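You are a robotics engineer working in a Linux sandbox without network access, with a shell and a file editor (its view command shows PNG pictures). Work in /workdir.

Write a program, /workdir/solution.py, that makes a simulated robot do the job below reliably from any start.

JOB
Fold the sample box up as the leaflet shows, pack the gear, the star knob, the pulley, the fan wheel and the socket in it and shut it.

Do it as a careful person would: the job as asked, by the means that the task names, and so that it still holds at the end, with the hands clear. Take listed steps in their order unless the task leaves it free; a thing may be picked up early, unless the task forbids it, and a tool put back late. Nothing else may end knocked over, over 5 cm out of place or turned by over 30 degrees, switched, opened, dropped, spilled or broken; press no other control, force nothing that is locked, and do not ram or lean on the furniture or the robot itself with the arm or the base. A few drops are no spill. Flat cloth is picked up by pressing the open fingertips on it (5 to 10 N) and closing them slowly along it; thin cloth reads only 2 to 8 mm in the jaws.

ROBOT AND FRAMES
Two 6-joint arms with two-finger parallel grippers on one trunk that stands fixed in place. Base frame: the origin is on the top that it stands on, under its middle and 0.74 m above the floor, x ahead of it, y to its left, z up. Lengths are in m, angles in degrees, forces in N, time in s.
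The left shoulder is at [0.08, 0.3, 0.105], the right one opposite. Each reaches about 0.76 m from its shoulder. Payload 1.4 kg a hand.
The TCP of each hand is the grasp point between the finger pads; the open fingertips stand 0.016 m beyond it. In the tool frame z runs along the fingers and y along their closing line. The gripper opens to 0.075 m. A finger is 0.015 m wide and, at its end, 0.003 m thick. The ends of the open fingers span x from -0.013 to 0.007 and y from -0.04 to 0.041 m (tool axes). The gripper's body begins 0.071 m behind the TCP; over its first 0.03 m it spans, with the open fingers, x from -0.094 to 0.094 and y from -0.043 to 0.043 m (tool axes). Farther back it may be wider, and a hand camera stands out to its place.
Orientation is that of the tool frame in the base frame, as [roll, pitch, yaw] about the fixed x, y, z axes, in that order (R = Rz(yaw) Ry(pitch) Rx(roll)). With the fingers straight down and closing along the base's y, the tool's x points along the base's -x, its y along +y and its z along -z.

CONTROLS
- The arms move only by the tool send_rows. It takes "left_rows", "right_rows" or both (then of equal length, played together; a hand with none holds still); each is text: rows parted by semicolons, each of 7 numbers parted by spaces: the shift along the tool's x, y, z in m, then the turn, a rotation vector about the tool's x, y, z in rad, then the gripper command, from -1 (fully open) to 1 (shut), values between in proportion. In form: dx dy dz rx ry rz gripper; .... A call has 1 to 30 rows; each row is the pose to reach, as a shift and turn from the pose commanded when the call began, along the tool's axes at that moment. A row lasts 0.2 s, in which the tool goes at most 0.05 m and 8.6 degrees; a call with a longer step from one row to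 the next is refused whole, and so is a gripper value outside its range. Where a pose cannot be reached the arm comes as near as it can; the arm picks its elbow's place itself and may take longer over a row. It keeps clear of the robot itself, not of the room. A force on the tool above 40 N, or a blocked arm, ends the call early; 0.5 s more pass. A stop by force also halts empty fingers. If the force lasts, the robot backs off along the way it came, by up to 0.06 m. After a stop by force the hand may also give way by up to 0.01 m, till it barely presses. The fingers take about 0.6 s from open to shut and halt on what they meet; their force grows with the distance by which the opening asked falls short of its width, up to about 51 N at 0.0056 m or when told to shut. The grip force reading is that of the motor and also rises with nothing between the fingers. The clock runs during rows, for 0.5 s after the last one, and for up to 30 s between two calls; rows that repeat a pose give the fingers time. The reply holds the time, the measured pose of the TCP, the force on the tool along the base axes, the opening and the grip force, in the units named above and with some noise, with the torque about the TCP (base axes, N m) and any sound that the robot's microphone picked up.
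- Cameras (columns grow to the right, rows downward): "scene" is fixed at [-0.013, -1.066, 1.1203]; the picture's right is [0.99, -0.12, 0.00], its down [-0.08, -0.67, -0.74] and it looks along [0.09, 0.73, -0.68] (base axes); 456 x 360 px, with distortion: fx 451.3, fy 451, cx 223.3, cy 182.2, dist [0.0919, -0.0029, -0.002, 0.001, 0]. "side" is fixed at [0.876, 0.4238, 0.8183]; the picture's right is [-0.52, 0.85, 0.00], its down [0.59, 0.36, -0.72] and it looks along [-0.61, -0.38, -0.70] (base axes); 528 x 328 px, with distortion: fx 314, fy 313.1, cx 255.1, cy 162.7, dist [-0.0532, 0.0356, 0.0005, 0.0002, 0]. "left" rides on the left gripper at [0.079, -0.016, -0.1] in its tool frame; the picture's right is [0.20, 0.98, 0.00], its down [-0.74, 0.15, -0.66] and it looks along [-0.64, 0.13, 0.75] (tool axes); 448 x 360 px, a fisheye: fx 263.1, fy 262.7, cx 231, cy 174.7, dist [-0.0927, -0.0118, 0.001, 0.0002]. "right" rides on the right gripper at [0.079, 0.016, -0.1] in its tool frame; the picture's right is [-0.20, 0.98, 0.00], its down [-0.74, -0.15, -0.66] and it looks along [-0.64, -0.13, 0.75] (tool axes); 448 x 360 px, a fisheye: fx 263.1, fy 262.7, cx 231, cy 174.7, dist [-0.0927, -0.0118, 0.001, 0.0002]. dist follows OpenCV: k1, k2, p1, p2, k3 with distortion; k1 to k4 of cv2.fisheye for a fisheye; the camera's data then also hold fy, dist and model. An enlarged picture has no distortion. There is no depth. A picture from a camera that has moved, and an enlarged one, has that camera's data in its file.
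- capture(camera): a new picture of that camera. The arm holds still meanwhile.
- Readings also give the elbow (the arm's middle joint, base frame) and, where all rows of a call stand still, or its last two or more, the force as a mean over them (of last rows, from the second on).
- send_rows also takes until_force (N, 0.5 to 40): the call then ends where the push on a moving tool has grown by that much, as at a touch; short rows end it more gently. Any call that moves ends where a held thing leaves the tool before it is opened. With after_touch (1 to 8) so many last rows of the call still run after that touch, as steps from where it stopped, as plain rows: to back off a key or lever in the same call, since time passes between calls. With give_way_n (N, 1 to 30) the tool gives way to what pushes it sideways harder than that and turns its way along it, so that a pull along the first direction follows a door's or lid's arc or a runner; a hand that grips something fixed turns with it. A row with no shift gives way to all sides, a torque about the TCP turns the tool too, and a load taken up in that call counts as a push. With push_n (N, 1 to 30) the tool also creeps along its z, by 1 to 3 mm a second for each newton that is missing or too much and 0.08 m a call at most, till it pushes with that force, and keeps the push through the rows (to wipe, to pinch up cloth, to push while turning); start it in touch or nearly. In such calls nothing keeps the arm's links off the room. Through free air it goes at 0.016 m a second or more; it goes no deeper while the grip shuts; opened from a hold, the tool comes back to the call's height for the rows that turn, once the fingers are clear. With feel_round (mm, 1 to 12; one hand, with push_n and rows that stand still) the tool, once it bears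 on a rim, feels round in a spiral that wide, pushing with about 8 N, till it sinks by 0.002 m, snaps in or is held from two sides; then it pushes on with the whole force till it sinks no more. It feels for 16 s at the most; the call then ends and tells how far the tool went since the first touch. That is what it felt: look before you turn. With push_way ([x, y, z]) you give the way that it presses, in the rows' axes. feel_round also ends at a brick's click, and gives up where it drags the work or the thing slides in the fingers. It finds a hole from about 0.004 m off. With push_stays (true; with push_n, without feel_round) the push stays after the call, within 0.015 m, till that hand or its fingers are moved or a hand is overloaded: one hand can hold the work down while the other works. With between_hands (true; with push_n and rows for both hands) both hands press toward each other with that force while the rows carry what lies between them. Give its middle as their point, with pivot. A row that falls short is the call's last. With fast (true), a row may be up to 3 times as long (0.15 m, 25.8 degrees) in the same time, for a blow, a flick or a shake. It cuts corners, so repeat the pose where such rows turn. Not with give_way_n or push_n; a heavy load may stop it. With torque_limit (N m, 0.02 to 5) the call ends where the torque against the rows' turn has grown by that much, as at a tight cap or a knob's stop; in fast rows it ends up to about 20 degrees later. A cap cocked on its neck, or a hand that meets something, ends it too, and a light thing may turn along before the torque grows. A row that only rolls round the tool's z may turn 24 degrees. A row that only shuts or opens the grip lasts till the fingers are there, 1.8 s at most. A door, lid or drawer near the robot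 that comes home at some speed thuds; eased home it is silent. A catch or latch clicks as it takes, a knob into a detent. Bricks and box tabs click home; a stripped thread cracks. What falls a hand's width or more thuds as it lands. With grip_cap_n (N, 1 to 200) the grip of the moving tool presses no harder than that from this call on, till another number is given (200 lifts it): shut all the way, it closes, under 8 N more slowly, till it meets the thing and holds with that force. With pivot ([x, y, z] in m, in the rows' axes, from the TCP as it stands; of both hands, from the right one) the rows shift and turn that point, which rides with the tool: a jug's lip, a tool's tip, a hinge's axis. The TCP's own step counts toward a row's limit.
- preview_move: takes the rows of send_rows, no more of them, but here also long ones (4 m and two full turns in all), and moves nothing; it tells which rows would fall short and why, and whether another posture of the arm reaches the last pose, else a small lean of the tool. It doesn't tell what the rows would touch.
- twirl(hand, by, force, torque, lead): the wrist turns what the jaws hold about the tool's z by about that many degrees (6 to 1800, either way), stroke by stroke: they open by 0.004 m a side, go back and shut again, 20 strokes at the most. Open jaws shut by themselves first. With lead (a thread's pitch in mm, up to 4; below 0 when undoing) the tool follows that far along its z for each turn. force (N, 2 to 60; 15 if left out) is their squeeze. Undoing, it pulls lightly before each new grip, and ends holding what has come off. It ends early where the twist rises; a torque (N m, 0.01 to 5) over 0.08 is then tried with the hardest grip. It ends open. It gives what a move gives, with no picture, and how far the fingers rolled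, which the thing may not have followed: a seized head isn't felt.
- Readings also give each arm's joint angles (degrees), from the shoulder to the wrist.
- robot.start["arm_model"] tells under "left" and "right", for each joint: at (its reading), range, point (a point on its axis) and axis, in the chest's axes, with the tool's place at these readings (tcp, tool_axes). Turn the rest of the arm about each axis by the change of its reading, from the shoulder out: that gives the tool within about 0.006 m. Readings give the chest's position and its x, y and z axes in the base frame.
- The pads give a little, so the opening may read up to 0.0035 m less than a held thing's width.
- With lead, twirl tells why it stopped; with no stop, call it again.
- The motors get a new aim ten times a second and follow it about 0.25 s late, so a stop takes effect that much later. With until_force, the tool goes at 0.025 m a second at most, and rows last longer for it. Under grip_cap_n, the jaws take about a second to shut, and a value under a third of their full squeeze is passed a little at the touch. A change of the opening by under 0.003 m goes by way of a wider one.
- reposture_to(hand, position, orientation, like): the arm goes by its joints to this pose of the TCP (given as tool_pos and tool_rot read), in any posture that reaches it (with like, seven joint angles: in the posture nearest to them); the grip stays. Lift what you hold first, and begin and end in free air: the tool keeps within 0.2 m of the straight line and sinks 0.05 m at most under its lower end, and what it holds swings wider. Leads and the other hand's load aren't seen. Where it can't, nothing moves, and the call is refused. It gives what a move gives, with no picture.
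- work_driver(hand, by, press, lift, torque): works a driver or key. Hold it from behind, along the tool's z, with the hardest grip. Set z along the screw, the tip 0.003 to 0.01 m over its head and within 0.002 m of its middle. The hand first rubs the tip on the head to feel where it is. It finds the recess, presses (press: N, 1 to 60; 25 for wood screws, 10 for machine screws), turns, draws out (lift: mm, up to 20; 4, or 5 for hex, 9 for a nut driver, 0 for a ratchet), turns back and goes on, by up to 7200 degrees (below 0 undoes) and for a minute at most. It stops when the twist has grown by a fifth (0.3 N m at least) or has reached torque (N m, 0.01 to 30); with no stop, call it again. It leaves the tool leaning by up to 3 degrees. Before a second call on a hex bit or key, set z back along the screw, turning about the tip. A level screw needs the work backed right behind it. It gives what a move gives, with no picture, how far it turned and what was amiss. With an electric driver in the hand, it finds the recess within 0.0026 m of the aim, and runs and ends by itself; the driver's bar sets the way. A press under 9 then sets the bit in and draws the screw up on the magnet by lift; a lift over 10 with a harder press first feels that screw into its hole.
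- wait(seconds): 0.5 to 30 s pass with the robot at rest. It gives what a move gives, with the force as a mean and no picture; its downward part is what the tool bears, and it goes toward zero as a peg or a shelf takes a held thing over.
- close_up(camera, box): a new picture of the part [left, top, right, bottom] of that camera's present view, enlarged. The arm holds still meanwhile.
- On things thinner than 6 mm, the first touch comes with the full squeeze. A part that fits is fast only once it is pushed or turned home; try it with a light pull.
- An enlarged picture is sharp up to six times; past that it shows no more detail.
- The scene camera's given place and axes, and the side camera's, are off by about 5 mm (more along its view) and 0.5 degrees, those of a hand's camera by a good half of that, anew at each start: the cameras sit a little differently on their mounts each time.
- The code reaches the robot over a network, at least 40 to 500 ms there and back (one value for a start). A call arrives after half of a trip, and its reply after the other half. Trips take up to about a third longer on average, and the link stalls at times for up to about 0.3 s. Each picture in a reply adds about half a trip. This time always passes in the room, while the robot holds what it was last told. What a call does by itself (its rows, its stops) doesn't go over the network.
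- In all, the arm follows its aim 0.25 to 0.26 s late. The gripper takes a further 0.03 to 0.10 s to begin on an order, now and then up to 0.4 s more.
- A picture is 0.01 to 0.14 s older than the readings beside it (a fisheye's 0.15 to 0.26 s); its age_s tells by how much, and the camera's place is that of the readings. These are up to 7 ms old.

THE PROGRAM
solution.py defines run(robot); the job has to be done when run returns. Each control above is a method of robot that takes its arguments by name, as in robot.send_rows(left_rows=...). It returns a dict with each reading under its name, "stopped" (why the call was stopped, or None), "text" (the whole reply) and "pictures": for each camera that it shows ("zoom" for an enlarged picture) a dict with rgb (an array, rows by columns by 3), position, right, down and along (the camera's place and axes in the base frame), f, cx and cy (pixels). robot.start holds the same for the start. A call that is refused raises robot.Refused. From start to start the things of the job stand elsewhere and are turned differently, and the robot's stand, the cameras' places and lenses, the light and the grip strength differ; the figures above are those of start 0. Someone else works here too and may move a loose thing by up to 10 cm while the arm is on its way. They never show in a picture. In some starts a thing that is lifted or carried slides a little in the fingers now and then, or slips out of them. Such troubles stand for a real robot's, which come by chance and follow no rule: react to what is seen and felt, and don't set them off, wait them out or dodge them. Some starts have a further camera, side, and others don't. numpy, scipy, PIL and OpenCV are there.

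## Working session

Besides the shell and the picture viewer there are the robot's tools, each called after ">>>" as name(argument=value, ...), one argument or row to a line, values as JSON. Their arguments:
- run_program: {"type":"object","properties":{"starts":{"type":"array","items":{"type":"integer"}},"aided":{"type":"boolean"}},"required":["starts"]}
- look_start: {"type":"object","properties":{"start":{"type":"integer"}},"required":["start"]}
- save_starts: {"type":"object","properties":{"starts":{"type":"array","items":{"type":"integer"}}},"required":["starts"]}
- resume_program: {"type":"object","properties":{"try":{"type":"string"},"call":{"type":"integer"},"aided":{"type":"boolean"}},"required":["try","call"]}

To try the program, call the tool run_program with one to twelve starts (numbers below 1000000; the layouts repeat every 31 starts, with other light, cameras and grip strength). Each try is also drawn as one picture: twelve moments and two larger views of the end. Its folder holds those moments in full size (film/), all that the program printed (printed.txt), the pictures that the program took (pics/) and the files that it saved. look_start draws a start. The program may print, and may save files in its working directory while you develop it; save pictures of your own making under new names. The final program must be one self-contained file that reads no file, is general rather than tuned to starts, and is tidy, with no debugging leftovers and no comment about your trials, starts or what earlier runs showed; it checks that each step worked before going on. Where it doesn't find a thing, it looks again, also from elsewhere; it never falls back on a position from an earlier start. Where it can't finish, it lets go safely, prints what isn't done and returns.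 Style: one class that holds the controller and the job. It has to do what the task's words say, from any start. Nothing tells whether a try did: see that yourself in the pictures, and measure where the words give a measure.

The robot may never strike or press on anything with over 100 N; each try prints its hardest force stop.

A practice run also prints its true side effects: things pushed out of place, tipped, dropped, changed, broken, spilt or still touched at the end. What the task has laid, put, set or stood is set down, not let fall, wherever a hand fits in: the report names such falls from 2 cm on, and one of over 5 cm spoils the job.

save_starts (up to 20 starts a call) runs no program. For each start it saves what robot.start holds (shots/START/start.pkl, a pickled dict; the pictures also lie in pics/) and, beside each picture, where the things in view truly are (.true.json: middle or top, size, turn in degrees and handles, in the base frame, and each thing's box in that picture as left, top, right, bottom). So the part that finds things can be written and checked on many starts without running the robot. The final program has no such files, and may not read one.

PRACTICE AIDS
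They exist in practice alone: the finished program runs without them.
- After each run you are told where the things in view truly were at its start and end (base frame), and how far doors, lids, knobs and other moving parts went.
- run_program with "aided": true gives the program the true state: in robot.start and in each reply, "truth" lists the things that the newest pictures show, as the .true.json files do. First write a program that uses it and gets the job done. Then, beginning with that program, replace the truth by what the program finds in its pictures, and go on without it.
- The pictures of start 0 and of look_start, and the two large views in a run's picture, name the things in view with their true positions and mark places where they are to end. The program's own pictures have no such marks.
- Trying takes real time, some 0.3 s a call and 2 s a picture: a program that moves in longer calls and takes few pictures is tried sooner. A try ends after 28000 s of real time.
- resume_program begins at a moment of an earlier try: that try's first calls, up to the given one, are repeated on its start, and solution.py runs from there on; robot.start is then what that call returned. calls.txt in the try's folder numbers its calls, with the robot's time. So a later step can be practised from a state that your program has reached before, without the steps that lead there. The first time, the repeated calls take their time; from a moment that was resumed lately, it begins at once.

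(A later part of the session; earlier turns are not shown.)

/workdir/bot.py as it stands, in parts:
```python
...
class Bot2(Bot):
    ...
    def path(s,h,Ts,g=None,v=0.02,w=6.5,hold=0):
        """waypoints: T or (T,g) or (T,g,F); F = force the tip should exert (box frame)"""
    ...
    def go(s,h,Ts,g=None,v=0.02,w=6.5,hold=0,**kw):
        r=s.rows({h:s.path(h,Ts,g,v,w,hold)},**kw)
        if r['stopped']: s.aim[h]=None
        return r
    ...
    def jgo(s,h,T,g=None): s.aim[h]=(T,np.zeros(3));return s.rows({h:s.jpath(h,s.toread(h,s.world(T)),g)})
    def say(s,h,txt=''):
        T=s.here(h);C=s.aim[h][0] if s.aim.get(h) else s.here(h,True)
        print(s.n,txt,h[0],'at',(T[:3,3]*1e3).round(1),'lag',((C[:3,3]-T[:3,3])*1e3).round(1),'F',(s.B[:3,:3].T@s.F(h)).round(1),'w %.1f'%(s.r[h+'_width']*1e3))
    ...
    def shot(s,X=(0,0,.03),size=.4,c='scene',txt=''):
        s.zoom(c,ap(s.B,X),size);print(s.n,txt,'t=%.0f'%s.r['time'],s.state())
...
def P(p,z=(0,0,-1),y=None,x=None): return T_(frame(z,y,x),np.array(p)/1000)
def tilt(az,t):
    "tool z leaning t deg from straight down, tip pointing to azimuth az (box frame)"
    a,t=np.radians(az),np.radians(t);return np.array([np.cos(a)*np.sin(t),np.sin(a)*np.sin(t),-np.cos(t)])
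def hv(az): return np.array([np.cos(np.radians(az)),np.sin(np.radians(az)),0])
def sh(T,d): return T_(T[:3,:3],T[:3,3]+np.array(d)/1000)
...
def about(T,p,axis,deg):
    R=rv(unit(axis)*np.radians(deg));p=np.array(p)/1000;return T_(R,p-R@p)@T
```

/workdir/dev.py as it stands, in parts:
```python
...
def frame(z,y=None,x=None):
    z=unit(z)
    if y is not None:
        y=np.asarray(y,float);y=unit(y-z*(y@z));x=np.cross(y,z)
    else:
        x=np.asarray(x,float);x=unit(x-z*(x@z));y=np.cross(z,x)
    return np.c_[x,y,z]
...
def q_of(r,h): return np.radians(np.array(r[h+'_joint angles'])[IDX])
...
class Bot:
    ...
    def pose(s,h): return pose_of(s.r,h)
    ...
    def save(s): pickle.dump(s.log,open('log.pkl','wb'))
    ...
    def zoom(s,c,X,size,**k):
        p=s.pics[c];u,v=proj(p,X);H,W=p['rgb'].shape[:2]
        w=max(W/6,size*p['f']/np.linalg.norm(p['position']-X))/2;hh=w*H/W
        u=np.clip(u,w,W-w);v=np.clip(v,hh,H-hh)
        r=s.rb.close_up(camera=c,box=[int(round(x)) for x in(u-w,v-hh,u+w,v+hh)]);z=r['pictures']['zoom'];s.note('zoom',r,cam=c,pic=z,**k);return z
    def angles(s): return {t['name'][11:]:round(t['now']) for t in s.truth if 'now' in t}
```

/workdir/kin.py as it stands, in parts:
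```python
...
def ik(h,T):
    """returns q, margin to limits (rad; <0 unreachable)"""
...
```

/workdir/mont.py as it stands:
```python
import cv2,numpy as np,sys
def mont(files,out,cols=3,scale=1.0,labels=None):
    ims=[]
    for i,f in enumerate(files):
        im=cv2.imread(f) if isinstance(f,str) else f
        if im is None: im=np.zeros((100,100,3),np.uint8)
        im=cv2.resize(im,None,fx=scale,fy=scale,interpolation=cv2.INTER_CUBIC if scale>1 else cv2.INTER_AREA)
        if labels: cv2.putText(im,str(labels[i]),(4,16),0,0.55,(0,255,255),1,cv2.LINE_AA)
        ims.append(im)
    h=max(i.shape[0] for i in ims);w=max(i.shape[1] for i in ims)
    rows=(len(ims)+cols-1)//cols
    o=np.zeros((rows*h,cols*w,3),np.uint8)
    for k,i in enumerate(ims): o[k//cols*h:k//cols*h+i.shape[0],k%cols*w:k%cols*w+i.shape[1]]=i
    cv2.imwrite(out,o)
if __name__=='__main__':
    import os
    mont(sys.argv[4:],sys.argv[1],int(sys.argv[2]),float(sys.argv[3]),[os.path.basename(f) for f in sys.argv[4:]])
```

>>> resume_program(
  try="007_start1",
  call=23,
  aided=true,
)

```text
start 1: the program ran to its end; ended at 65 s after 16 calls; force stops 0; side effects: sample box is still touched; picture: runs/020_start1/film.png
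truly, at the start (base frame, m): sample box middle [0.224, 0.011, 0.002], turned 70.0 degrees; gear middle [0.411, 0.369, 0.017], turned -142.0 degrees; sample box inside top [0.223, 0.011, 0.003], turned 70.0 degrees; star knob middle [0.348, 0.32, 0.017], turned -142.0 degrees; pulley middle [0.459, 0.308, 0.017], turned -142.0 degrees; fan wheel middle [0.396, 0.258, 0.017], turned -142.0 degrees; socket middle [0.507, 0.246, 0.017], turned -142.0 degrees; sample board middle [0.424, 0.288, 0.004], turned -142.0 degrees; sample box left front ear middle [0.283, -0.126, 0.002], turned to -0.0 degrees (shut 90.0, open 0.0); sample box right front ear middle [0.357, 0.079, 0.002], turned to -0.0 degrees (shut 90.0, open 0.0); sample box right side middle [0.261, 0.114, 0.002], turned to 0.0 degrees (shut 90.0, open 0.0); sample box inner wall middle [0.366, -0.04, 0.002], turned to 0.0 degrees (shut 90.0, open 0.0); sample box wall top middle [0.342, -0.032, 0.002], turned to -0.0 degrees (shut 90.0, open 0.0); sample box right back ear middle [0.169, 0.147, 0.002], turned to 0.0 degrees (shut 90.0, open 0.0); sample box front wall middle [0.318, -0.023, 0.002], turned to -0.0 degrees (shut 90.0, open 0.0); sample box left side middle [0.187, -0.092, 0.002], turned to 0.0 degrees (shut 90.0, open 0.0)
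truly, at the end (base frame, m): sample box middle [0.224, 0.011, 0.002], turned 70.0 degrees; gear middle [0.411, 0.369, 0.017], turned -142.0 degrees; sample box inside top [0.223, 0.012, 0.003], turned 70.0 degrees; star knob middle [0.348, 0.32, 0.017], turned -142.0 degrees; pulley middle [0.459, 0.308, 0.017], turned -142.0 degrees; fan wheel middle [0.396, 0.258, 0.017], turned -142.0 degrees; socket middle [0.507, 0.246, 0.017], turned -142.0 degrees; sample box left side middle [0.187, -0.092, 0.002], turned to 0.0 degrees (shut 90.0, open 0.0); sample box right side middle [0.261, 0.114, 0.002], turned to 0.1 degrees (shut 90.0, open 0.0); sample box back wall middle [0.131, 0.045, 0.002], turned to 0.1 degrees (shut 90.0, open 0.0); sample box right back ear middle [0.168, 0.147, 0.002], turned to 0.1 degrees (shut 90.0, open 0.0); sample box left back ear middle [0.094, -0.058, 0.002], turned to 0.1 degrees (shut 90.0, open 0.0); sample box left front ear middle [0.283, -0.126, 0.002], turned to -0.0 degrees (shut 90.0, open 0.0); sample box front wall middle [0.318, -0.023, 0.002], turned to 0.0 degrees (shut 90.0, open 0.0); sample box right front ear middle [0.357, 0.079, 0.002], turned to 0.0 degrees (shut 90.0, open 0.0); sample box wall top middle [0.342, -0.032, 0.002], turned to -0.0 degrees (shut 90.0, open 0.0)
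truly, parts that move: sample box left front ear turns from 90 (shut) to 0 (open) degrees: -0 at the start, -0 to -0 on the way, -0 at the end; sample box right front ear turns from 90 (shut) to 0 (open) degrees: -0 at the start, -0 to -0 on the way, 0 at the end; sample box right side turns from 90 (shut) to 0 (open) degrees: 0 at the start, 0 to 0.1 on the way, 0.1 at the end; sample box inner wall turns from 90 (shut) to 0 (open) degrees: 0 at the start, 0 to 0 on the way, -0 at the end; sample box wall top turns from 90 (shut) to 0 (open) degrees: -0 at the start, -0 to -0 on the way, -0 at the end; sample box right back ear turns from 90 (shut) to 0 (open) degrees: 0 at the start, 0 to 0.1 on the way, 0.1 at the end; sample box front wall turns from 90 (shut) to 0 (open) degrees: -0 at the start, -0 to -0 on the way, 0 at the end; sample box left side turns from 90 (shut) to 0 (open) degrees: 0 at the start, 0 to 7.5 on the way, 0 at the end
26  l at [46.5 11.1 -0.8] lag [-1.5 -1.1  3.8] F [ 1.1 -0.1 21.7] w 0.0
27  t=47 box [-1.  2.  2.] yaw 70 tilt 0 bw=0 fw=0 iw=0 lbe=0 ls=0 rbe=0 rfe=0 rs=0 wt=0
30 land r at [-140.6    1.3   -1.6] lag [ 2.6 -1.3  1.6] F [ 0.5 -0.1  2.1] w 0.1
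31 push r at [-132.8    3.    -0. ] lag [-1.2 -3.   0. ] F [-9.4  1.1 -2.2] w 0.1
31  l at [46.4 11.1 -0.8] lag [-1.4 -1.1  3.8] F [ 1.6 -0.9 21.7] w 0.0
32 a6 r at [-131.9    2.9    6. ] lag [-2.  -2.9 -1.3] F [-7.1  1.3 -3.1] w 0.1
33 a15 r at [-97.3   1.6  22.8] lag [-35.5  -1.6 -10.9] F [ 2.2 -0.2  1. ] w 0.1
34  t=60 box [-1.  2.  2.] yaw 70 tilt 0 bw=0 fw=0 lbe=0 lfe=0 ls=0 rbe=0 rfe=0 rs=0 wt=0
35 a25 r at [-92.6   1.6  31. ] lag [-37.8  -1.6 -11.7] F [-2.7  0.5 -0.2] w 0.1
36 a35 r at [-89.1   1.9  38. ] lag [-37.5  -1.9 -11.7] F [-3.  -0.8 -2.5] w 0.1
37  t=63 box [-1.  2.  2.] yaw 70 tilt 0 bw=0 fw=0 lbe=0 lfe=0 ls=0 rbe=0 rfe=0 rs=0 wt=0
39 free t=65 box [-1.  2.  2.] yaw 70 tilt 0 bw=0 fw=0 lbe=0 lfe=0 ls=0 rbe=0 rfe=0 rs=0 wt=0
```

```bash
cd /workdir; cat > solution.py <<'E'
import sys;sys.path.insert(0,'/workdir')
from bot import *
def run(robot):
    b=Bot2(robot,'020_start1',27)
    try:
        L,R='left','right';h=R;s=-1;ax=62
        def look(t=''): b.shot((-.09,0,0.02),.22,txt=t)
        def G(a,w):
            a_=np.radians(a);u=np.array([s*np.cos(a_),0,np.sin(a_)]);z=np.array([s*np.sin(a_),0,-np.cos(a_)])
            return P(np.array([s*ax,0,3])+u*w/2,z,x=hv(-90))
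        W=lambda:b.r[h+'_width']*1e3
        F=(0,0,-28)
        b.jgo(h,sh(G(-2,75),(0,0,60)),-1);b.go(h,sh(G(-2,75),(0,0,8)),hold=1)
        b.go(h,[G(-2,75),(G(-2,75),None,F)],v=.005,hold=1);b.say(h,'press')
        b.go(h,(G(-2,69),1,F),hold=4,g=1,grip_cap_n=13);b.say(h,'sq')
        for a in(8,16,23): b.go(h,(G(a,W()-1),1,F),w=3);b.say(h,'a%d'%a)
        look('held')
        b.go(h,(G(23,75),-1,F),hold=1);b.go(h,[G(23,75),sh(G(0,75),(0,0,35))],grip_cap_n=200);look('free')
        u=np.array([-1.,0,0]);Z=np.array([0,0,1.]);hp=np.array([-86.5,0,1.5])
        def at(a,ov=0,gap=0,lean=8):
            a=np.radians(a);E=hp+45.5*(np.cos(a)*u+np.sin(a)*Z)+1.5*(np.sin(a)*u-np.cos(a)*Z)
            return P(E-ov*Z+(2+gap+.15*ov+ov*np.tan(np.radians(-lean)))*u,tilt(0,lean),x=hv(-90))
        a0=b.angles().get('left side',0)
        if a0<8: return
        ov=min(10,45.5*np.sin(np.radians(a0))-1)
        b.go(R,[sh(at(a0,ov,10),(0,0,30))],g=1);b.go(R,[at(a0,ov,10),at(a0,ov,0)],v=.005,hold=1);b.say(R)
        for a,h in((a0,5),(30,6),(45,6),(60,5),(75,4),(90,3),(100,3),(110,3)):
            b.go(R,(at(a,ov if a<70 else 10),None,(h,0,0)),v=.004);b.say(R,'a%d'%a)
            if a>=30: look()
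        b.go(R,at(70,10,10),hold=1);look('free')
    finally: b.save()
E
```

```text
(no output)
```

>>> resume_program(
  try="020_start1",
  call=27,
  aided=true,
)

```text
start 1: the program ran to its end; ended at 87 s after 30 calls; force stops 0; side effects: sample box is still touched; picture: runs/021_start1/film.png
truly, at the start (base frame, m): sample box middle [0.224, 0.011, 0.002], turned 70.0 degrees; gear middle [0.411, 0.369, 0.017], turned -142.0 degrees; sample box inside top [0.223, 0.011, 0.003], turned 70.0 degrees; star knob middle [0.348, 0.32, 0.017], turned -142.0 degrees; pulley middle [0.459, 0.308, 0.017], turned -142.0 degrees; fan wheel middle [0.396, 0.258, 0.017], turned -142.0 degrees; socket middle [0.507, 0.246, 0.017], turned -142.0 degrees; sample board middle [0.424, 0.288, 0.004], turned -142.0 degrees; sample box left front ear middle [0.283, -0.126, 0.002], turned to -0.0 degrees (shut 90.0, open 0.0); sample box right front ear middle [0.357, 0.079, 0.002], turned to -0.0 degrees (shut 90.0, open 0.0); sample box right side middle [0.261, 0.114, 0.002], turned to 0.0 degrees (shut 90.0, open 0.0); sample box inner wall middle [0.366, -0.04, 0.002], turned to 0.0 degrees (shut 90.0, open 0.0); sample box wall top middle [0.342, -0.032, 0.002], turned to -0.0 degrees (shut 90.0, open 0.0); sample box right back ear middle [0.169, 0.147, 0.002], turned to 0.0 degrees (shut 90.0, open 0.0); sample box front wall middle [0.318, -0.023, 0.002], turned to -0.0 degrees (shut 90.0, open 0.0); sample box left side middle [0.187, -0.092, 0.002], turned to 0.0 degrees (shut 90.0, open 0.0)
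truly, at the end (base frame, m): sample box middle [0.224, 0.011, 0.002], turned 70.0 degrees; gear middle [0.411, 0.369, 0.017], turned -142.0 degrees; sample box inside top [0.223, 0.011, 0.003], turned 70.0 degrees; star knob middle [0.348, 0.32, 0.017], turned -142.0 degrees; pulley middle [0.459, 0.308, 0.017], turned -142.0 degrees; fan wheel middle [0.396, 0.258, 0.017], turned -142.0 degrees; socket middle [0.507, 0.246, 0.017], turned -142.0 degrees; sample box left side middle [0.187, -0.091, 0.007], turned to 12.9 degrees (shut 90.0, open 0.0); sample box right side middle [0.261, 0.114, 0.002], turned to 0.1 degrees (shut 90.0, open 0.0); sample box back wall middle [0.131, 0.045, 0.002], turned to 0.1 degrees (shut 90.0, open 0.0); sample box left back ear middle [0.095, -0.058, 0.007], turned to 0.1 degrees (shut 90.0, open 0.0); sample box right back ear middle [0.168, 0.147, 0.002], turned to 0.1 degrees (shut 90.0, open 0.0); sample box left front ear middle [0.283, -0.126, 0.007], turned to -0.0 degrees (shut 90.0, open 0.0); sample box front wall middle [0.318, -0.023, 0.002], turned to 0.0 degrees (shut 90.0, open 0.0); sample box right front ear middle [0.357, 0.079, 0.002], turned to 0.0 degrees (shut 90.0, open 0.0); sample box wall top middle [0.342, -0.032, 0.002], turned to -0.0 degrees (shut 90.0, open 0.0)
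truly, parts that move: sample box left front ear turns from 90 (shut) to 0 (open) degrees: -0 at the start, -0 to -0 on the way, -0 at the end; sample box right front ear turns from 90 (shut) to 0 (open) degrees: -0 at the start, -0 to -0 on the way, 0 at the end; sample box right side turns from 90 (shut) to 0 (open) degrees: 0 at the start, 0 to 0.1 on the way, 0.1 at the end; sample box inner wall turns from 90 (shut) to 0 (open) degrees: 0 at the start, 0 to 0 on the way, -0 at the end; sample box wall top turns from 90 (shut) to 0 (open) degrees: -0 at the start, -0 to -0 on the way, -0 at the end; sample box right back ear turns from 90 (shut) to 0 (open) degrees: 0 at the start, 0 to 0.1 on the way, 0.1 at the end; sample box front wall turns from 90 (shut) to 0 (open) degrees: -0 at the start, -0 to -0 on the way, 0 at the end; sample box left side turns from 90 (shut) to 0 (open) degrees: 0 at the start, 0 to 30.6 on the way, 12.9 at the end
30 press r at [-104.3    1.8   -3.6] lag [ 4.9 -1.8  5.3] F [-1.8  1.3 21.5] w 74.6
31 sq r at [-101.4    1.4   -3.7] lag [ 4.9 -1.4  5.5] F [-4.   1.1 22. ] w 69.0
32 a8 r at [-99.3   1.8   3.5] lag [ 3.6 -1.8  4.3] F [-4.1  1.2 22.7] w 68.1
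33 a16 r at [-96.3   2.1   9.6] lag [ 2.1 -2.1  2.6] F [-2.   0.8 25.5] w 66.3
34 a23 r at [-96.1   2.   10.1] lag [ 4.1 -2.   5.6] F [-2.5  0.8 25.4] w 66.1
35 held t=63 box [-1.  2.  1.] yaw 70 tilt 0 bw=0 fw=0 lbe=0 lfe=0 ls=31 rbe=0 rfe=0 rs=0 wt=0
38 free t=69 box [-1.  2.  2.] yaw 70 tilt 0 bw=0 fw=0 lbe=0 lfe=0 ls=10 rbe=0 rfe=0 rs=0 wt=0
40  r at [-155.4    1.5   -1.8] lag [21.8 -1.5  2.9] F [-5.1  5.6 12.1] w 0.0
41 a10 r at [-154.     2.3   -1.4] lag [20.4 -2.3  2.4] F [-8.7  2.   4.9] w 0.0
42 a30 r at [-120.8    1.5   20.8] lag [-7.9 -1.5 -4.8] F [ 2.5 -0.6  0.6] w 0.0
43  t=76 box [-1.  2.  2.] yaw 70 tilt 0 bw=0 fw=0 lbe=0 lfe=0 ls=13 rbe=0 rfe=0 rs=0 wt=0
44 a45 r at [-113.6    2.2   31. ] lag [-8.2 -2.2 -5.3] F [-0.5 -0.9 -1.7] w 0.0
45  t=77 box [-1.  2.  2.] yaw 70 tilt 0 bw=0 fw=0 lbe=0 lfe=0 ls=13 rbe=0 rfe=0 rs=0 wt=0
46 a60 r at [-108.     1.8   37.6] lag [-4.6 -1.8 -4.4] F [-1.9  0.  -1. ] w 0.0
47  t=79 box [-1.  2.  2.] yaw 70 tilt 0 bw=0 fw=0 lbe=0 lfe=0 ls=13 rbe=0 rfe=0 rs=0 wt=0
48 a75 r at [-101.2    1.6   39.5] lag [-0.6 -1.6 -4.4] F [-1.7  0.6 -1. ] w 0.0
49  t=80 box [-1.  2.  2.] yaw 70 tilt 0 bw=0 fw=0 lbe=0 lfe=0 ls=13 rbe=0 rfe=0 rs=0 wt=0
50 a90 r at [-93.8   1.3  40. ] lag [ 3.7 -1.3 -3. ] F [-2.4  1.3 -0.9] w 0.0
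51  t=82 box [-1.  2.  2.] yaw 70 tilt 0 bw=0 fw=0 lbe=0 lfe=0 ls=13 rbe=0 rfe=0 rs=0 wt=0
52 a100 r at [-86.1   1.6  41.1] lag [ 3.9 -1.6 -4.5] F [-3.5  0.5 -0.7] w 0.0
53  t=84 box [-1.  2.  2.] yaw 70 tilt 0 bw=0 fw=0 lbe=0 lfe=0 ls=13 rbe=0 rfe=0 rs=0 wt=0
54 a110 r at [-79.1   1.2  39.6] lag [ 4.7 -1.2 -4.8] F [-2.6 -0.1 -0.6] w 0.0
55  t=85 box [-1.  2.  2.] yaw 70 tilt 0 bw=0 fw=0 lbe=0 lfe=0 ls=13 rbe=0 rfe=0 rs=0 wt=0
57 free t=87 box [-1.  2.  2.] yaw 70 tilt 0 bw=0 fw=0 lbe=0 lfe=0 ls=13 rbe=0 rfe=0 rs=0 wt=0
```

```bash
cd /workdir; cat runs/021_start1/calls.txt | tail -32 | cut -c1-150; python3 - <<'E'
import sys;sys.path.insert(0,'/workdir')
from bot import *
L=pickle.load(open('/workdir/runs/021_start1/log.pkl','rb'))
for l in L[:15]:
    h='right';q=q_of(l['r'],h);qc=ik(h,l['cmd'][h])[0]
    print(l['n'],l['kind'],np.degrees(qc).round(1),np.degrees(qc-q).round(1),l['r'][h+'_ft_force'],l['r'][h+'_moment'])
E
python3 mont.py v/a.png 4 0.9 runs/021_start1/film/*.png; ls runs/021_start1/film
```

```text
26 46.9 s send_rows
27 47.1 s close_up
28 52.0 s send_rows
29 53.5 s send_rows
30 57.3 s send_rows
31 59.0 s send_rows
32 60.5 s send_rows
33 62.3 s send_rows
34 63.3 s send_rows
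35 63.5 s close_up
36 64.7 s send_rows
37 68.6 s send_rows
38 68.8 s close_up
39 70.2 s send_rows
40 73.0 s send_rows
41 74.1 s send_rows
42 75.6 s send_rows
43 75.8 s close_up
44 77.2 s send_rows
45 77.4 s close_up
46 78.9 s send_rows
47 79.1 s close_up
48 80.5 s send_rows
49 80.7 s close_up
50 82.1 s send_rows
51 82.3 s close_up
52 83.6 s send_rows
53 83.8 s close_up
54 85.0 s send_rows
55 85.2 s close_up
56 86.8 s send_rows
57 87.0 s close_up
28 rows [ 68.2  -5.4 120.2  64.5  89.9 -89.8] [ 0.1  0.2  0.  -0.3  0.2 -0.1] [1.3, 2.5, 0.4] [0.01, 0.02, -0.03]
29 rows [ 68.2  -1.7 129.2  51.8  89.9 -89.8] [ 0.1  0.3 -0.1 -0.1  0.2 -0. ] [0.3, -0.2, 1.1] [0.01, 0.03, -0.02]
30 rows [ 68.2   0.5 131.8  50.6  86.4 -89.7] [-0.1  0.9  0.6  1.1 -3.1  0. ] [-1.8, -1.3, 21.5] [0.91, -0.32, 0.1]
31 rows [ 68.3   1.1 131.2  50.6  86.4 -89.7] [ 0.1  1.   0.6  1.1 -3.1  0. ] [-3.2, -2.8, 21.7] [0.86, -0.31, 0.09]
32 rows [ 68.4  10.4 120.1  58.6  86.6 -90.3] [ 0.   1.   0.6 -2.6 -3.  -0.7] [-2.5, -3.5, 22.7] [1.09, -0.33, 0.17]
33 rows [ 68.5  18.  111.1  65.   86.8 -90.8] [-0.1  1.2  0.6 -5.5 -2.9 -1.2] [-1.4, -1.6, 25.5] [0.95, -0.17, 0.07]
34 rows [ 68.6  24.9 103.   70.6  87.  -91.2] [ 0.   7.4 -6.6 -0.8 -2.7 -1.6] [-1.6, -2.1, 25.4] [1.03, -0.2, 0.07]
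35 zoom [ 68.6  24.9 103.   70.6  87.  -91.2] [ 0.   7.4 -6.6 -0.8 -2.7 -1.6] [-1.6, -2.1, 25.4] [1.03, -0.2, 0.07]
36 rows [ 68.6  23.9 104.1  70.6  87.  -91.2] [-0.1  7.5 -6.7 -0.4 -3.  -2. ] [-2.0, 1.1, 24.7] [0.78, -0.25, 0.09]
37 rows [ 68.3  -2.1 122.7  60.7  89.9 -89.8] [ 0.3  7.3 -6.7  3.4  0.2 -0.3] [1.2, 3.2, 1.1] [-0.05, 0.01, -0.06]
38 zoom [ 68.3  -2.1 122.7  60.7  89.9 -89.8] [ 0.3  7.3 -6.7  3.4  0.2 -0.3] [1.2, 3.2, 1.1] [-0.05, 0.01, -0.06]
39 rows [ 67.7 -20.3 139.2  54.5  89.7 -90.3] [-0.4  7.9 -5.8  1.9 -0.  -0.5] [1.8, 1.2, 0.8] [0.04, -0.01, 0.04]
40 rows [ 67.8 -14.9 142.9  45.3  89.7 -90.2] [-0.1  7.7 -5.8  0.1  0.1 -0.9] [-7.0, -2.9, 12.1] [0.08, 0.09, 0.05]
41 rows [ 68.  -15.  142.5  41.7  89.5 -91.1] [ 0.1  7.6 -6.1 -3.3  0.2 -1.7] [-4.8, -7.5, 4.9] [0.06, 0.06, 0.09]
42 rows [ 68.  -15.4 139.   44.8  89.5 -91.2] [ 0.   7.6 -6.1  2.3  0.1 -0.7] [1.4, 2.1, 0.6] [-0.05, 0.06, -0.03]
00_38s.png
01_44s.png
02_52s.png
03_52s.png
04_57s.png
05_63s.png
06_69s.png
07_74s.png
08_81s.png
09_81s.png
10_87s.png
11_87s.png
```

View /workdir/runs/021_start1/film.png

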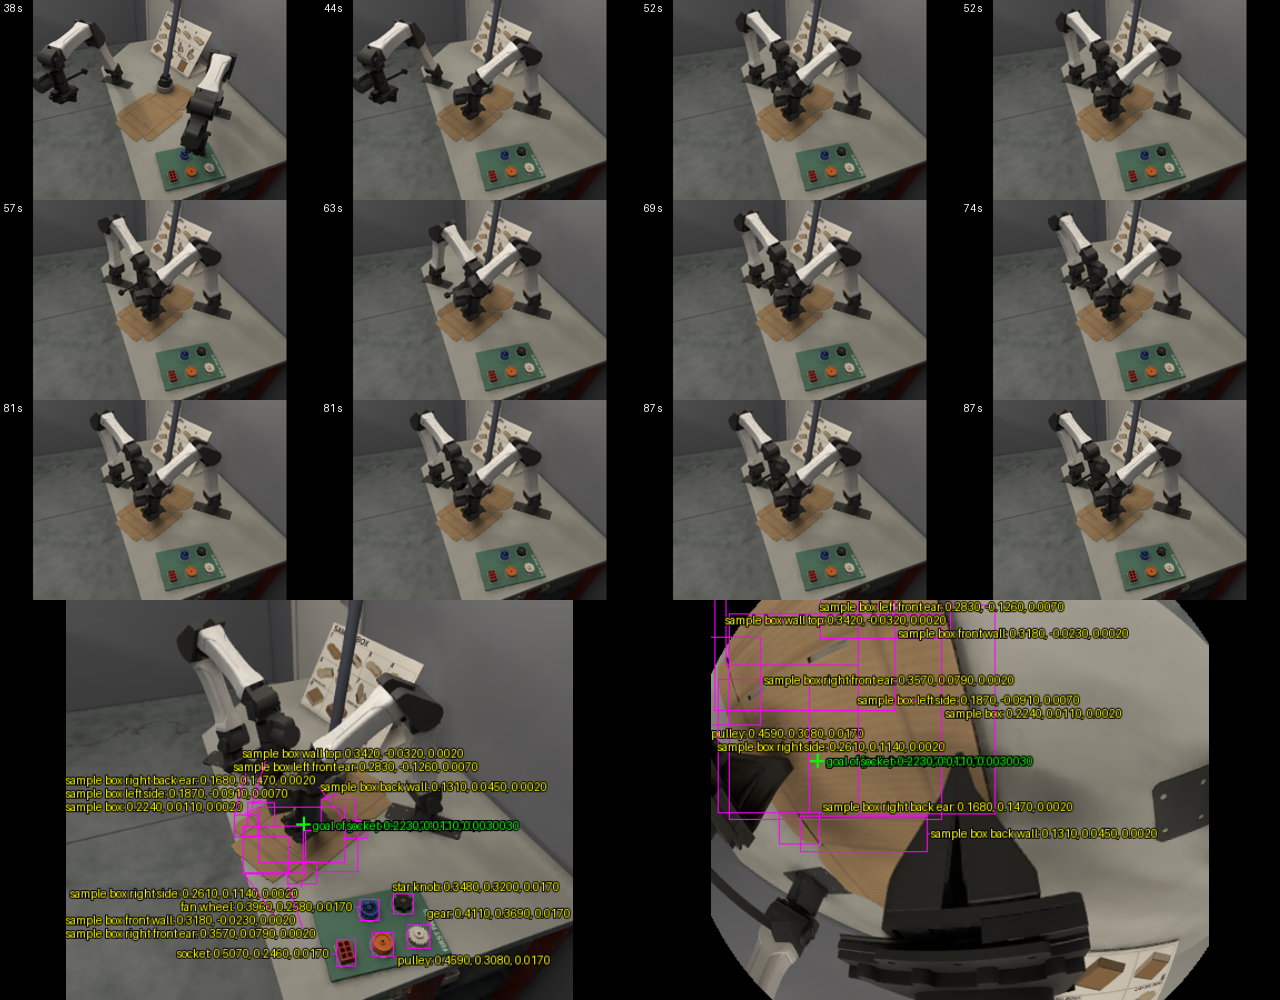

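```bash
cd /workdir; cat > solution.py <<'E'
import sys;sys.path.insert(0,'/workdir')
from bot import *
import time
def run(robot):
    b=Bot2(robot,'021_start1',33)
    try:
        L,R='left','right'
        def rows(P,h): 
            Ci=inv(b.cmd[h]);return ';'.join(' '.join('%.5f'%v for v in np.r_[(Ci@T)[:3,3],lg((Ci@T)[:3,:3]),g]) for T,g in P)
        T0=b.aim[R][0];F=(0,0,-28)
        Pth=b.path(R,[(about(T0,(-62,0,3),(0,1,0),a),1,F) for a in(1,2,3,4,5,6,7,8)])
        t=time.time();r=robot.preview_move(right_rows=rows(Pth,R));print(time.time()-t,{k:v for k,v in r.items()})
        r=b.rows({R:Pth});print(r['text']);print([k for k in r])
    finally: b.save()
E
```

```text
(no output)
```

>>> resume_program(
  try="021_start1",
  call=33,
  aided=true,
)

```text
start 1: the program ran to its end; ended at 65 s after 2 calls; force stops 0; side effects: sample box is still touched; picture: runs/022_start1/film.png
truly, at the start (base frame, m): sample box middle [0.224, 0.011, 0.002], turned 70.0 degrees; gear middle [0.411, 0.369, 0.017], turned -142.0 degrees; sample box inside top [0.223, 0.011, 0.003], turned 70.0 degrees; star knob middle [0.348, 0.32, 0.017], turned -142.0 degrees; pulley middle [0.459, 0.308, 0.017], turned -142.0 degrees; fan wheel middle [0.396, 0.258, 0.017], turned -142.0 degrees; socket middle [0.507, 0.246, 0.017], turned -142.0 degrees; sample board middle [0.424, 0.288, 0.004], turned -142.0 degrees; sample box left front ear middle [0.283, -0.126, 0.002], turned to -0.0 degrees (shut 90.0, open 0.0); sample box right front ear middle [0.357, 0.079, 0.002], turned to -0.0 degrees (shut 90.0, open 0.0); sample box right side middle [0.261, 0.114, 0.002], turned to 0.0 degrees (shut 90.0, open 0.0); sample box inner wall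 middle [0.366, -0.04, 0.002], turned to 0.0 degrees (shut 90.0, open 0.0); sample box wall top middle [0.342, -0.032, 0.002], turned to -0.0 degrees (shut 90.0, open 0.0); sample box right back ear middle [0.169, 0.147, 0.002], turned to 0.0 degrees (shut 90.0, open 0.0); sample box front wall middle [0.318, -0.023, 0.002], turned to -0.0 degrees (shut 90.0, open 0.0); sample box left side middle [0.187, -0.092, 0.002], turned to 0.0 degrees (shut 90.0, open 0.0)
truly, at the end (base frame, m): sample box middle [0.224, 0.011, 0.001], turned 70.0 degrees; gear middle [0.411, 0.369, 0.017], turned -142.0 degrees; sample box inside top [0.223, 0.011, 0.003], turned 70.0 degrees; star knob middle [0.348, 0.32, 0.017], turned -142.0 degrees; pulley middle [0.459, 0.308, 0.017], turned -142.0 degrees; fan wheel middle [0.396, 0.258, 0.017], turned -142.0 degrees; socket middle [0.507, 0.246, 0.017], turned -142.0 degrees; sample box left side middle [0.187, -0.092, 0.002], turned to 0.1 degrees (shut 90.0, open 0.0); sample box right side middle [0.261, 0.114, 0.002], turned to 0.1 degrees (shut 90.0, open 0.0); sample box back wall middle [0.131, 0.045, 0.002], turned to 0.1 degrees (shut 90.0, open 0.0); sample box left back ear middle [0.094, -0.058, 0.002], turned to 0.1 degrees (shut 90.0, open 0.0); sample box right back ear middle [0.168, 0.147, 0.002], turned to 0.1 degrees (shut 90.0, open 0.0); sample box left front ear middle [0.283, -0.126, 0.002], turned to -0.0 degrees (shut 90.0, open 0.0); sample box front wall middle [0.318, -0.023, 0.002], turned to 0.0 degrees (shut 90.0, open 0.0); sample box right front ear middle [0.357, 0.079, 0.002], turned to 0.0 degrees (shut 90.0, open 0.0); sample box wall top middle [0.342, -0.032, 0.002], turned to -0.0 degrees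 (shut 90.0, open 0.0)
truly, parts that move: sample box left front ear turns from 90 (shut) to 0 (open) degrees: -0 at the start, -0 to -0 on the way, -0 at the end; sample box right front ear turns from 90 (shut) to 0 (open) degrees: -0 at the start, -0 to -0 on the way, 0 at the end; sample box right side turns from 90 (shut) to 0 (open) degrees: 0 at the start, 0 to 0.1 on the way, 0.1 at the end; sample box inner wall turns from 90 (shut) to 0 (open) degrees: 0 at the start, 0 to 0 on the way, -0 at the end; sample box wall top turns from 90 (shut) to 0 (open) degrees: -0 at the start, -0 to -0 on the way, -0 at the end; sample box right back ear turns from 90 (shut) to 0 (open) degrees: 0 at the start, 0 to 0.1 on the way, 0.1 at the end; sample box front wall turns from 90 (shut) to 0 (open) degrees: -0 at the start, -0 to -0 on the way, 0 at the end; sample box left side turns from 90 (shut) to 0 (open) degrees: 0 at the start, 0 to 0.1 on the way, 0.1 at the end
e': [0.168, 0.147, 0.002], 'handles': [[0.149, 0.149, 0.002]], 'moves': 'turns', 'axis': [0.34, 0.94, 0.0], 'pivot': [0.193, 0.139, 0.002], 'now': 0.1, 'shut_open': [90.0, 0.0]}, {'name': 'sample box left front ear', 'centre': [0.283, -0.126, 0.002], 'handles': [[0.307, -0.125, 0.002]], 'moves': 'turns', 'axis': [-0.34, -0.94, 0.0], 'pivot': [0.256, -0.117, 0.002], 'now': -0.0, 'shut_open': [90.0, 0.0]}, {'name': 'sample box front wall', 'centre': [0.318, -0.023, 0.002], 'moves': 'turns', 'axis': [-0.34, -0.94, 0.0], 'pivot': [0.296, -0.015, 0.002], 'now': 0.0, 'shut_open': [90.0, 0.0]}, {'name': 'sample box right front ear', 'centre': [0.357, 0.079, 0.002], 'handles': [[0.376, 0.067, 0.002]], 'moves': 'turns', 'axis': [-0.34, -0.94, 0.0], 'pivot': [0.33, 0.089, 0.002], 'now': 0.0, 'shut_open': [90.0, 0.0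]}, {'name': 'sample box wall top', 'centre': [0.342, -0.032, 0.002], 'moves': 'turns', 'axis': [-0.34, -0.94, 0.0], 'pivot': [0.339, -0.03, 0.002], 'now': -0.0, 'shut_open': [90.0, 0.0]}], 'pictures': {}}
time: 65.3
left_tool_pos: [0.2299, 0.0578, 0.0192]
left_tool_rot: [-169.5, -1.1, 156.8]
left_ft_force: [0.4, 5.2, 20.2]
left_moment: [-1.15, -0.07, -0.26]
left_width: 0.0001
left_grasp_force: 40.8
left_joint angles: [46.0, 15.4, 0.0, 112.7, 48.8, 79.9, 23.2]
left_elbow: [0.1208, 0.2348, 0.3592]
right_tool_pos: [0.1987, -0.0539, 0.0199]
right_tool_rot: [167.7, 1.9, -20.4]
right_ft_force: [-1.5, -5.7, 9.4]
right_moment: [0.13, -0.12, 0.06]
right_width: 0.0001
right_grasp_force: 0.8
right_joint angles: [68.6, 17.4, 0.0, 109.9, 65.0, 88.4, -91.4]
right_elbow: [0.0953, -0.2076, 0.3539]
right hand out of reach, approached as far as the arm can: row 3 (row 3: the arm would meet the other arm; short by 0.005 m and 2.0 degrees)
right joints allow a turn about the tool's z of: [0.0, -20.0]
the right forearm leant on something, up to 17 N
chest position: [0.0002, 0.0, 0.105]
chest axes: [[1.0, 0.0, 0.0003], [0.0, 1.0, 0.0001], [-0.0003, -0.0001, 1.0]]
['stopped', 'text', 'time', 'left_tool_pos', 'left_tool_rot', 'left_ft_force', 'left_moment', 'left_width', 'left_grasp_force', 'left_joint angles', 'left_elbow', 'right_tool_pos', 'right_tool_rot', 'right_ft_force', 'right_moment', 'right_width', 'right_grasp_force', 'right_joint angles', 'right_elbow', 'right hand out of reach, approached as far as the arm can', "right joints allow a turn about the tool's z of", 'the right forearm leant on something, up to 17 N', 'chest position', 'chest axes', 'truth', 'pictures']
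```

```bash
cd /workdir
python3 mont.py v/a.png 3 1.15 runs/018_start1/pics/{098,101,105,108}_zoom.png runs/021_start1/film/05_63s.png runs/003_start4/pics/000_side.png; head -c 1500 runs/022_start1/printed.txt
```

```text
0.4369823932647705 {'stopped': None, 'text': 'right hand would fall short: row 3, 4, 5, 6, 7, 8 (row 3: the arm would meet the other arm; short by 0.004 m and 2.0 degrees; no clear posture reaches the last pose from here; it does with the tool turned by [14.0, -5.0, -1.0] degrees about the base axes)', 'right hand would fall short': 'row 3, 4, 5, 6, 7, 8 (row 3: the arm would meet the other arm; short by 0.004 m and 2.0 degrees; no clear posture reaches the last pose from here; it does with the tool turned by [14.0, -5.0, -1.0] degrees about the base axes)', 'truth': [{'name': 'sample box', 'centre': [0.224, 0.011, 0.001], 'size': [0.173, 0.153, 0.003], 'yaw': 70.0, 'tilt': 0, 'foot_top_z': [0.0, 0.003]}, {'name': 'gear', 'centre': [0.411, 0.369, 0.017], 'size': [0.04, 0.04, 0.018], 'yaw': -142.0, 'tilt': 0, 'foot_top_z': [0.008, 0.026]}, {'name': 'sample box inside', 'top': [0.223, 0.011, 0.003], 'size': [0.146, 0.116], 'yaw': 70.0}, {'name': 'star knob', 'centre': [0.348, 0.32, 0.017], 'size': [0.038, 0.038, 0.018], 'yaw': -142.0, 'tilt': 0, 'foot_top_z': [0.008, 0.026]}, {'name': 'pulley', 'centre': [0.459, 0.308, 0.017], 'size': [0.04, 0.04, 0.018], 'yaw': -142.0, 'tilt': 0, 'foot_top_z': [0.008, 0.026]}, {'name': 'fan wheel', 'centre': [0.396, 0.258, 0.017], 'size': [0.04, 0.04, 0.018], 'yaw': -142.0, 'tilt': 0, 'foot_top_z': [0.008, 0.026]}, {'name': 'socket', 'centre': [0.507, 0.246, 0.017], 'size': [0.04, 0.028, 0.018], 'yaw': -142.0, 'tilt': 0, 'foot_top_z': [0.008, 
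```

View /workdir/v/a.png

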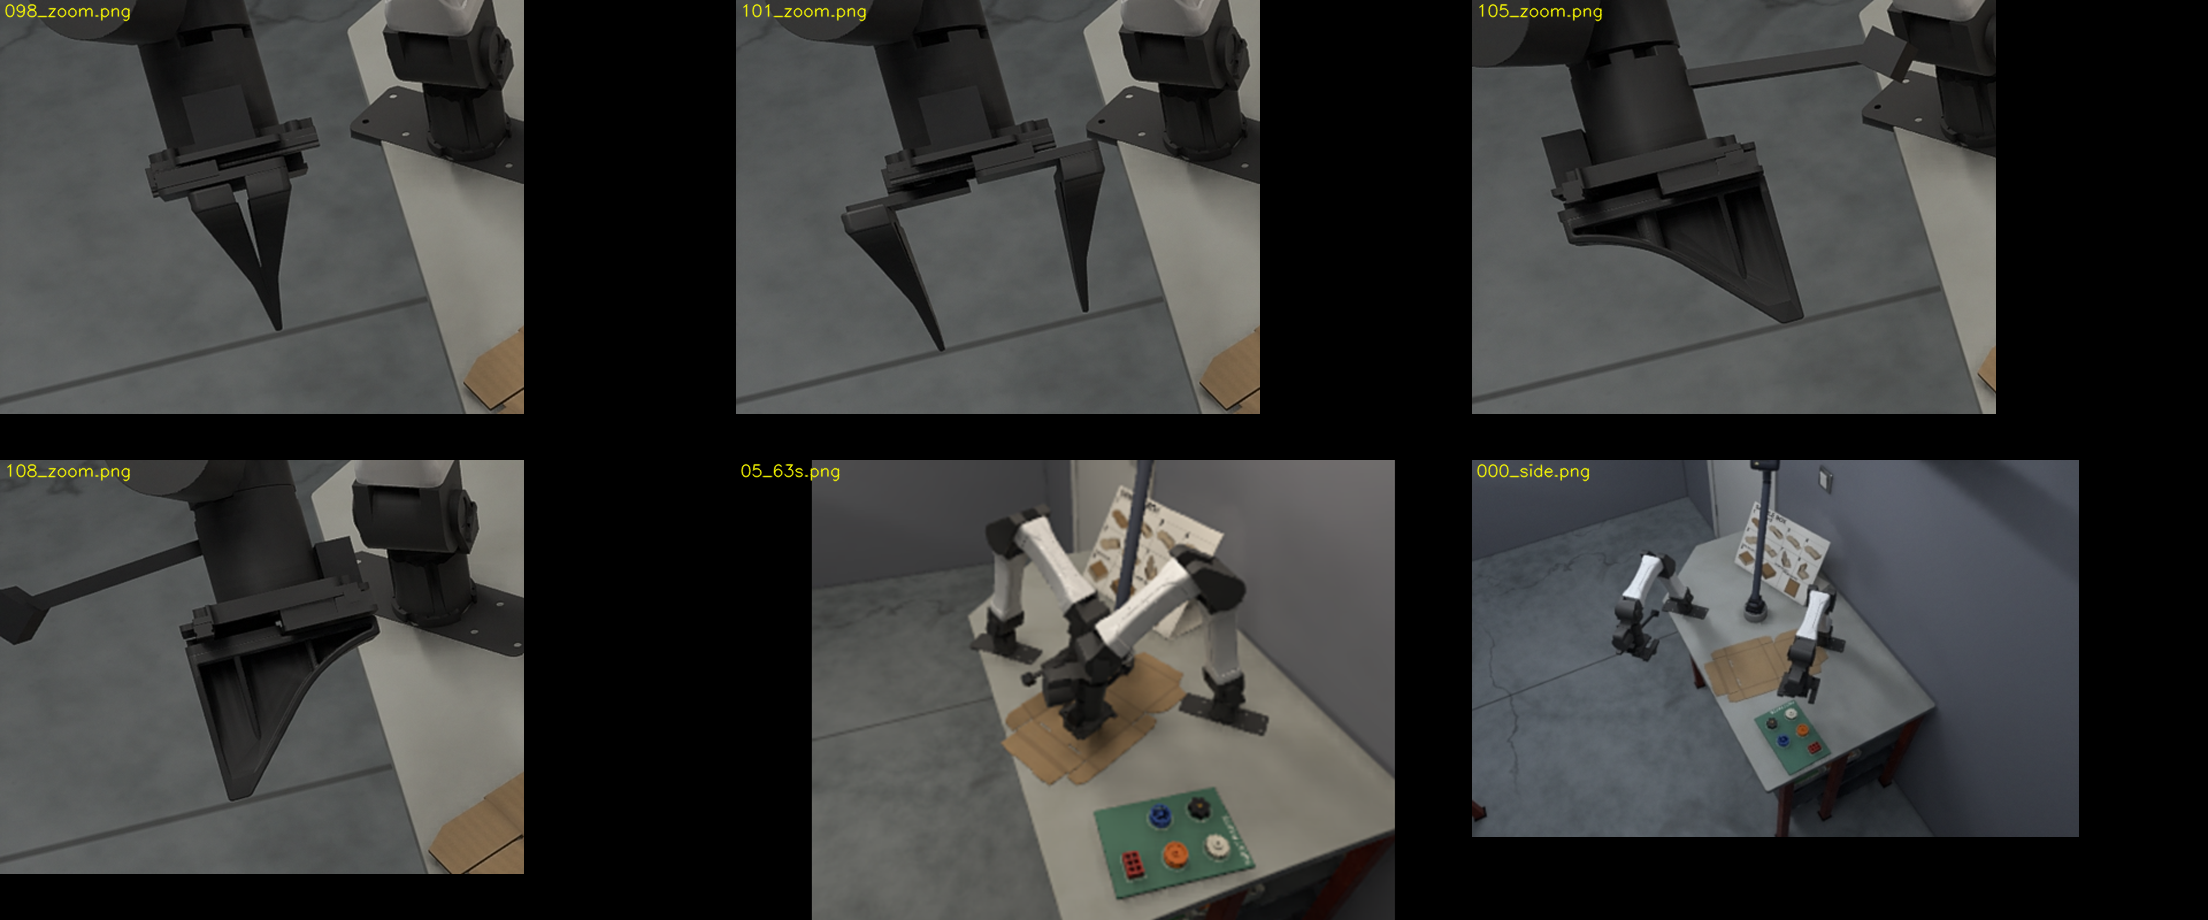

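```bash
cd /workdir; cat > solution.py <<'E'
import sys;sys.path.insert(0,'/workdir')
from bot import *
import re
def run(robot):
    b=Bot2(robot);rng=np.random.default_rng(0);out=[]
    try:
        L,R='left','right'
        for c in('scene','side'):
            for h in HANDS:
                b.zoom(c,b.pose(h)[:3,3]+[-.02,0,.12],.5,hand=h)
                b.zoom(c,b.pose(h)[:3,3]+[-.2,0,.1],.7,hand=h)
        def rows(P,h): 
            Ci=inv(b.cmd[h]);return ';'.join(' '.join('%.5f'%v for v in np.r_[(Ci@T)[:3,3],lg((Ci@T)[:3,:3]),1]) for T in P)
        b.rows({h:[(b.cmd[h],1)]*3 for h in HANDS})
        def rnd(h,p): return T_(frame(tilt(rng.uniform(0,360),rng.uniform(0,40)),x=hv(rng.uniform(0,360))),p)
        while len(out)<400:
            c=np.array([rng.uniform(.22,.38),rng.uniform(-.06,.08),rng.uniform(.03,.1)])
            A=rnd(L,c);Bq=rnd(R,c+rng.normal(0,.03,3)*[1,1,.7])
            if min(ik(L,A)[1],ik(R,Bq)[1])<.1: continue
            d=hv(rng.uniform(-170,-10));ds=np.linspace(.3,0,29)
            PR=[T_(Bq[:3,:3],Bq[:3,3]+d*s) for s in ds]
            if min(ik(R,T)[1] for T in PR[:24])<.05: continue
            try: r=robot.preview_move(left_rows=rows([A]*29,L),right_rows=rows(PR,R))
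            except Exception as e: print(e);continue
            out.append((A,PR,r['text']))
            if len(out)<6: print(r['text'][:300])
    finally: b.save();pickle.dump(out,open('probe.pkl','wb'))
E
```

```text
(no output)
```

>>> run_program(
  starts=[0],
  aided=true,
)

```text
start 0: the program ran to its end; ended at 33 s after 409 calls; force stops 0; side effects: none; picture: runs/023_start0/film.png
truly, at the start (base frame, m): sample box middle [0.187, -0.006, 0.002], turned 45.0 degrees; gear middle [0.409, 0.382, 0.017], turned -132.0 degrees; sample box inside top [0.186, -0.004, 0.003], turned 45.0 degrees; star knob middle [0.355, 0.323, 0.017], turned -132.0 degrees; pulley middle [0.466, 0.33, 0.017], turned -132.0 degrees; fan wheel middle [0.413, 0.27, 0.017], turned -132.0 degrees; socket middle [0.524, 0.278, 0.017], turned -132.0 degrees; sample board middle [0.435, 0.304, 0.004], turned -132.0 degrees; sample box inner wall middle [0.293, -0.113, 0.002], turned to 0.0 degrees (shut 90.0, open 0.0); sample box wall top middle [0.275, -0.095, 0.002], turned to -0.0 degrees (shut 90.0, open 0.0); sample box right back ear middle [0.196, 0.141, 0.002], turned to 0.0 degrees (shut 90.0, open 0.0); sample box right side middle [0.265, 0.071, 0.002], turned to 0.0 degrees (shut 90.0, open 0.0); sample box left front ear middle [0.181, -0.155, 0.002], turned to -0.0 degrees (shut 90.0, open 0.0); sample box front wall middle [0.257, -0.076, 0.002], turned to -0.0 degrees (shut 90.0, open 0.0); sample box right lid wing middle [0.12, 0.204, 0.002], turned to 0.0 degrees (shut 90.0, open 0.0); sample box right front ear middle [0.336, -0.002, 0.002], turned to -0.0 degrees (shut 90.0, open 0.0)
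truly, at the end (base frame, m): sample box middle [0.187, -0.006, 0.002], turned 45.0 degrees; gear middle [0.409, 0.382, 0.017], turned -132.0 degrees; sample box inside top [0.186, -0.004, 0.003], turned 45.0 degrees; star knob middle [0.355, 0.323, 0.017], turned -132.0 degrees; pulley middle [0.466, 0.33, 0.017], turned -132.0 degrees; fan wheel middle [0.413, 0.27, 0.017], turned -132.0 degrees; socket middle [0.524, 0.278, 0.017], turned -132.0 degrees; sample board middle [0.435, 0.304, 0.004], turned -132.0 degrees; sample box inner wall middle [0.293, -0.113, 0.002], turned to 0.0 degrees (shut 90.0, open 0.0); sample box wall top middle [0.275, -0.095, 0.002], turned to -0.0 degrees (shut 90.0, open 0.0); sample box right back ear middle [0.196, 0.141, 0.002], turned to 0.0 degrees (shut 90.0, open 0.0); sample box right side middle [0.265, 0.071, 0.002], turned to 0.0 degrees (shut 90.0, open 0.0); sample box left front ear middle [0.181, -0.155, 0.002], turned to -0.0 degrees (shut 90.0, open 0.0); sample box front wall middle [0.257, -0.076, 0.002], turned to -0.0 degrees (shut 90.0, open 0.0); sample box right lid wing middle [0.12, 0.204, 0.002], turned to 0.0 degrees (shut 90.0, open 0.0); sample box right front ear middle [0.336, -0.002, 0.002], turned to -0.0 degrees (shut 90.0, open 0.0)
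truly, parts that move: sample box inner wall turns from 90 (shut) to 0 (open) degrees: 0 at the start, 0 to 0 on the way, 0 at the end; sample box wall top turns from 90 (shut) to 0 (open) degrees: -0 at the start, -0 to -0 on the way, -0 at the end; sample box right back ear turns from 90 (shut) to 0 (open) degrees: 0 at the start, 0 to 0 on the way, 0 at the end; sample box right side turns from 90 (shut) to 0 (open) degrees: 0 at the start, 0 to 0 on the way, 0 at the end; sample box left front ear turns from 90 (shut) to 0 (open) degrees: -0 at the start, -0 to -0 on the way, -0 at the end; sample box front wall turns from 90 (shut) to 0 (open) degrees: -0 at the start, -0 to -0 on the way, -0 at the end; sample box right lid wing turns from 90 (shut) to 0 (open) degrees: 0 at the start, 0 to 0 on the way, 0 at the end; sample box right front ear turns from 90 (shut) to 0 (open) degrees: -0 at the start, -0 to -0 on the way, -0 at the end
every row is in reach
right hand would fall short: row 17, 18, 19, 20, 21, 22, 23, 24, 25, 26, 27, 28, 29 (row 17: the arm would meet the other arm; short by 0.011 m and 0.0 degrees; another posture of the arm reaches the last pose)
right hand would fall short: row 21, 22, 23, 24, 25, 26, 27, 28, 29 (row 21: the arm would meet the other arm; short by 0.009 m and 0.0 degrees; another posture of the arm reaches the last pose)
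right hand would fall short: row 20, 21, 22, 23, 24, 25, 26, 27, 28, 29 (row 20: the arm would meet the other arm; short by 0.009 m and 0.0 degrees; another posture of the arm reaches the last pose)
right hand would fall short: row 16, 17, 18, 19, 20, 21, 22, 23, 24, 25, 26, 27, 28, 29 (row 16: the arm would meet the other arm; short by 0.012 m and 0.0 degrees; another posture of the arm reaches the last pose)
```

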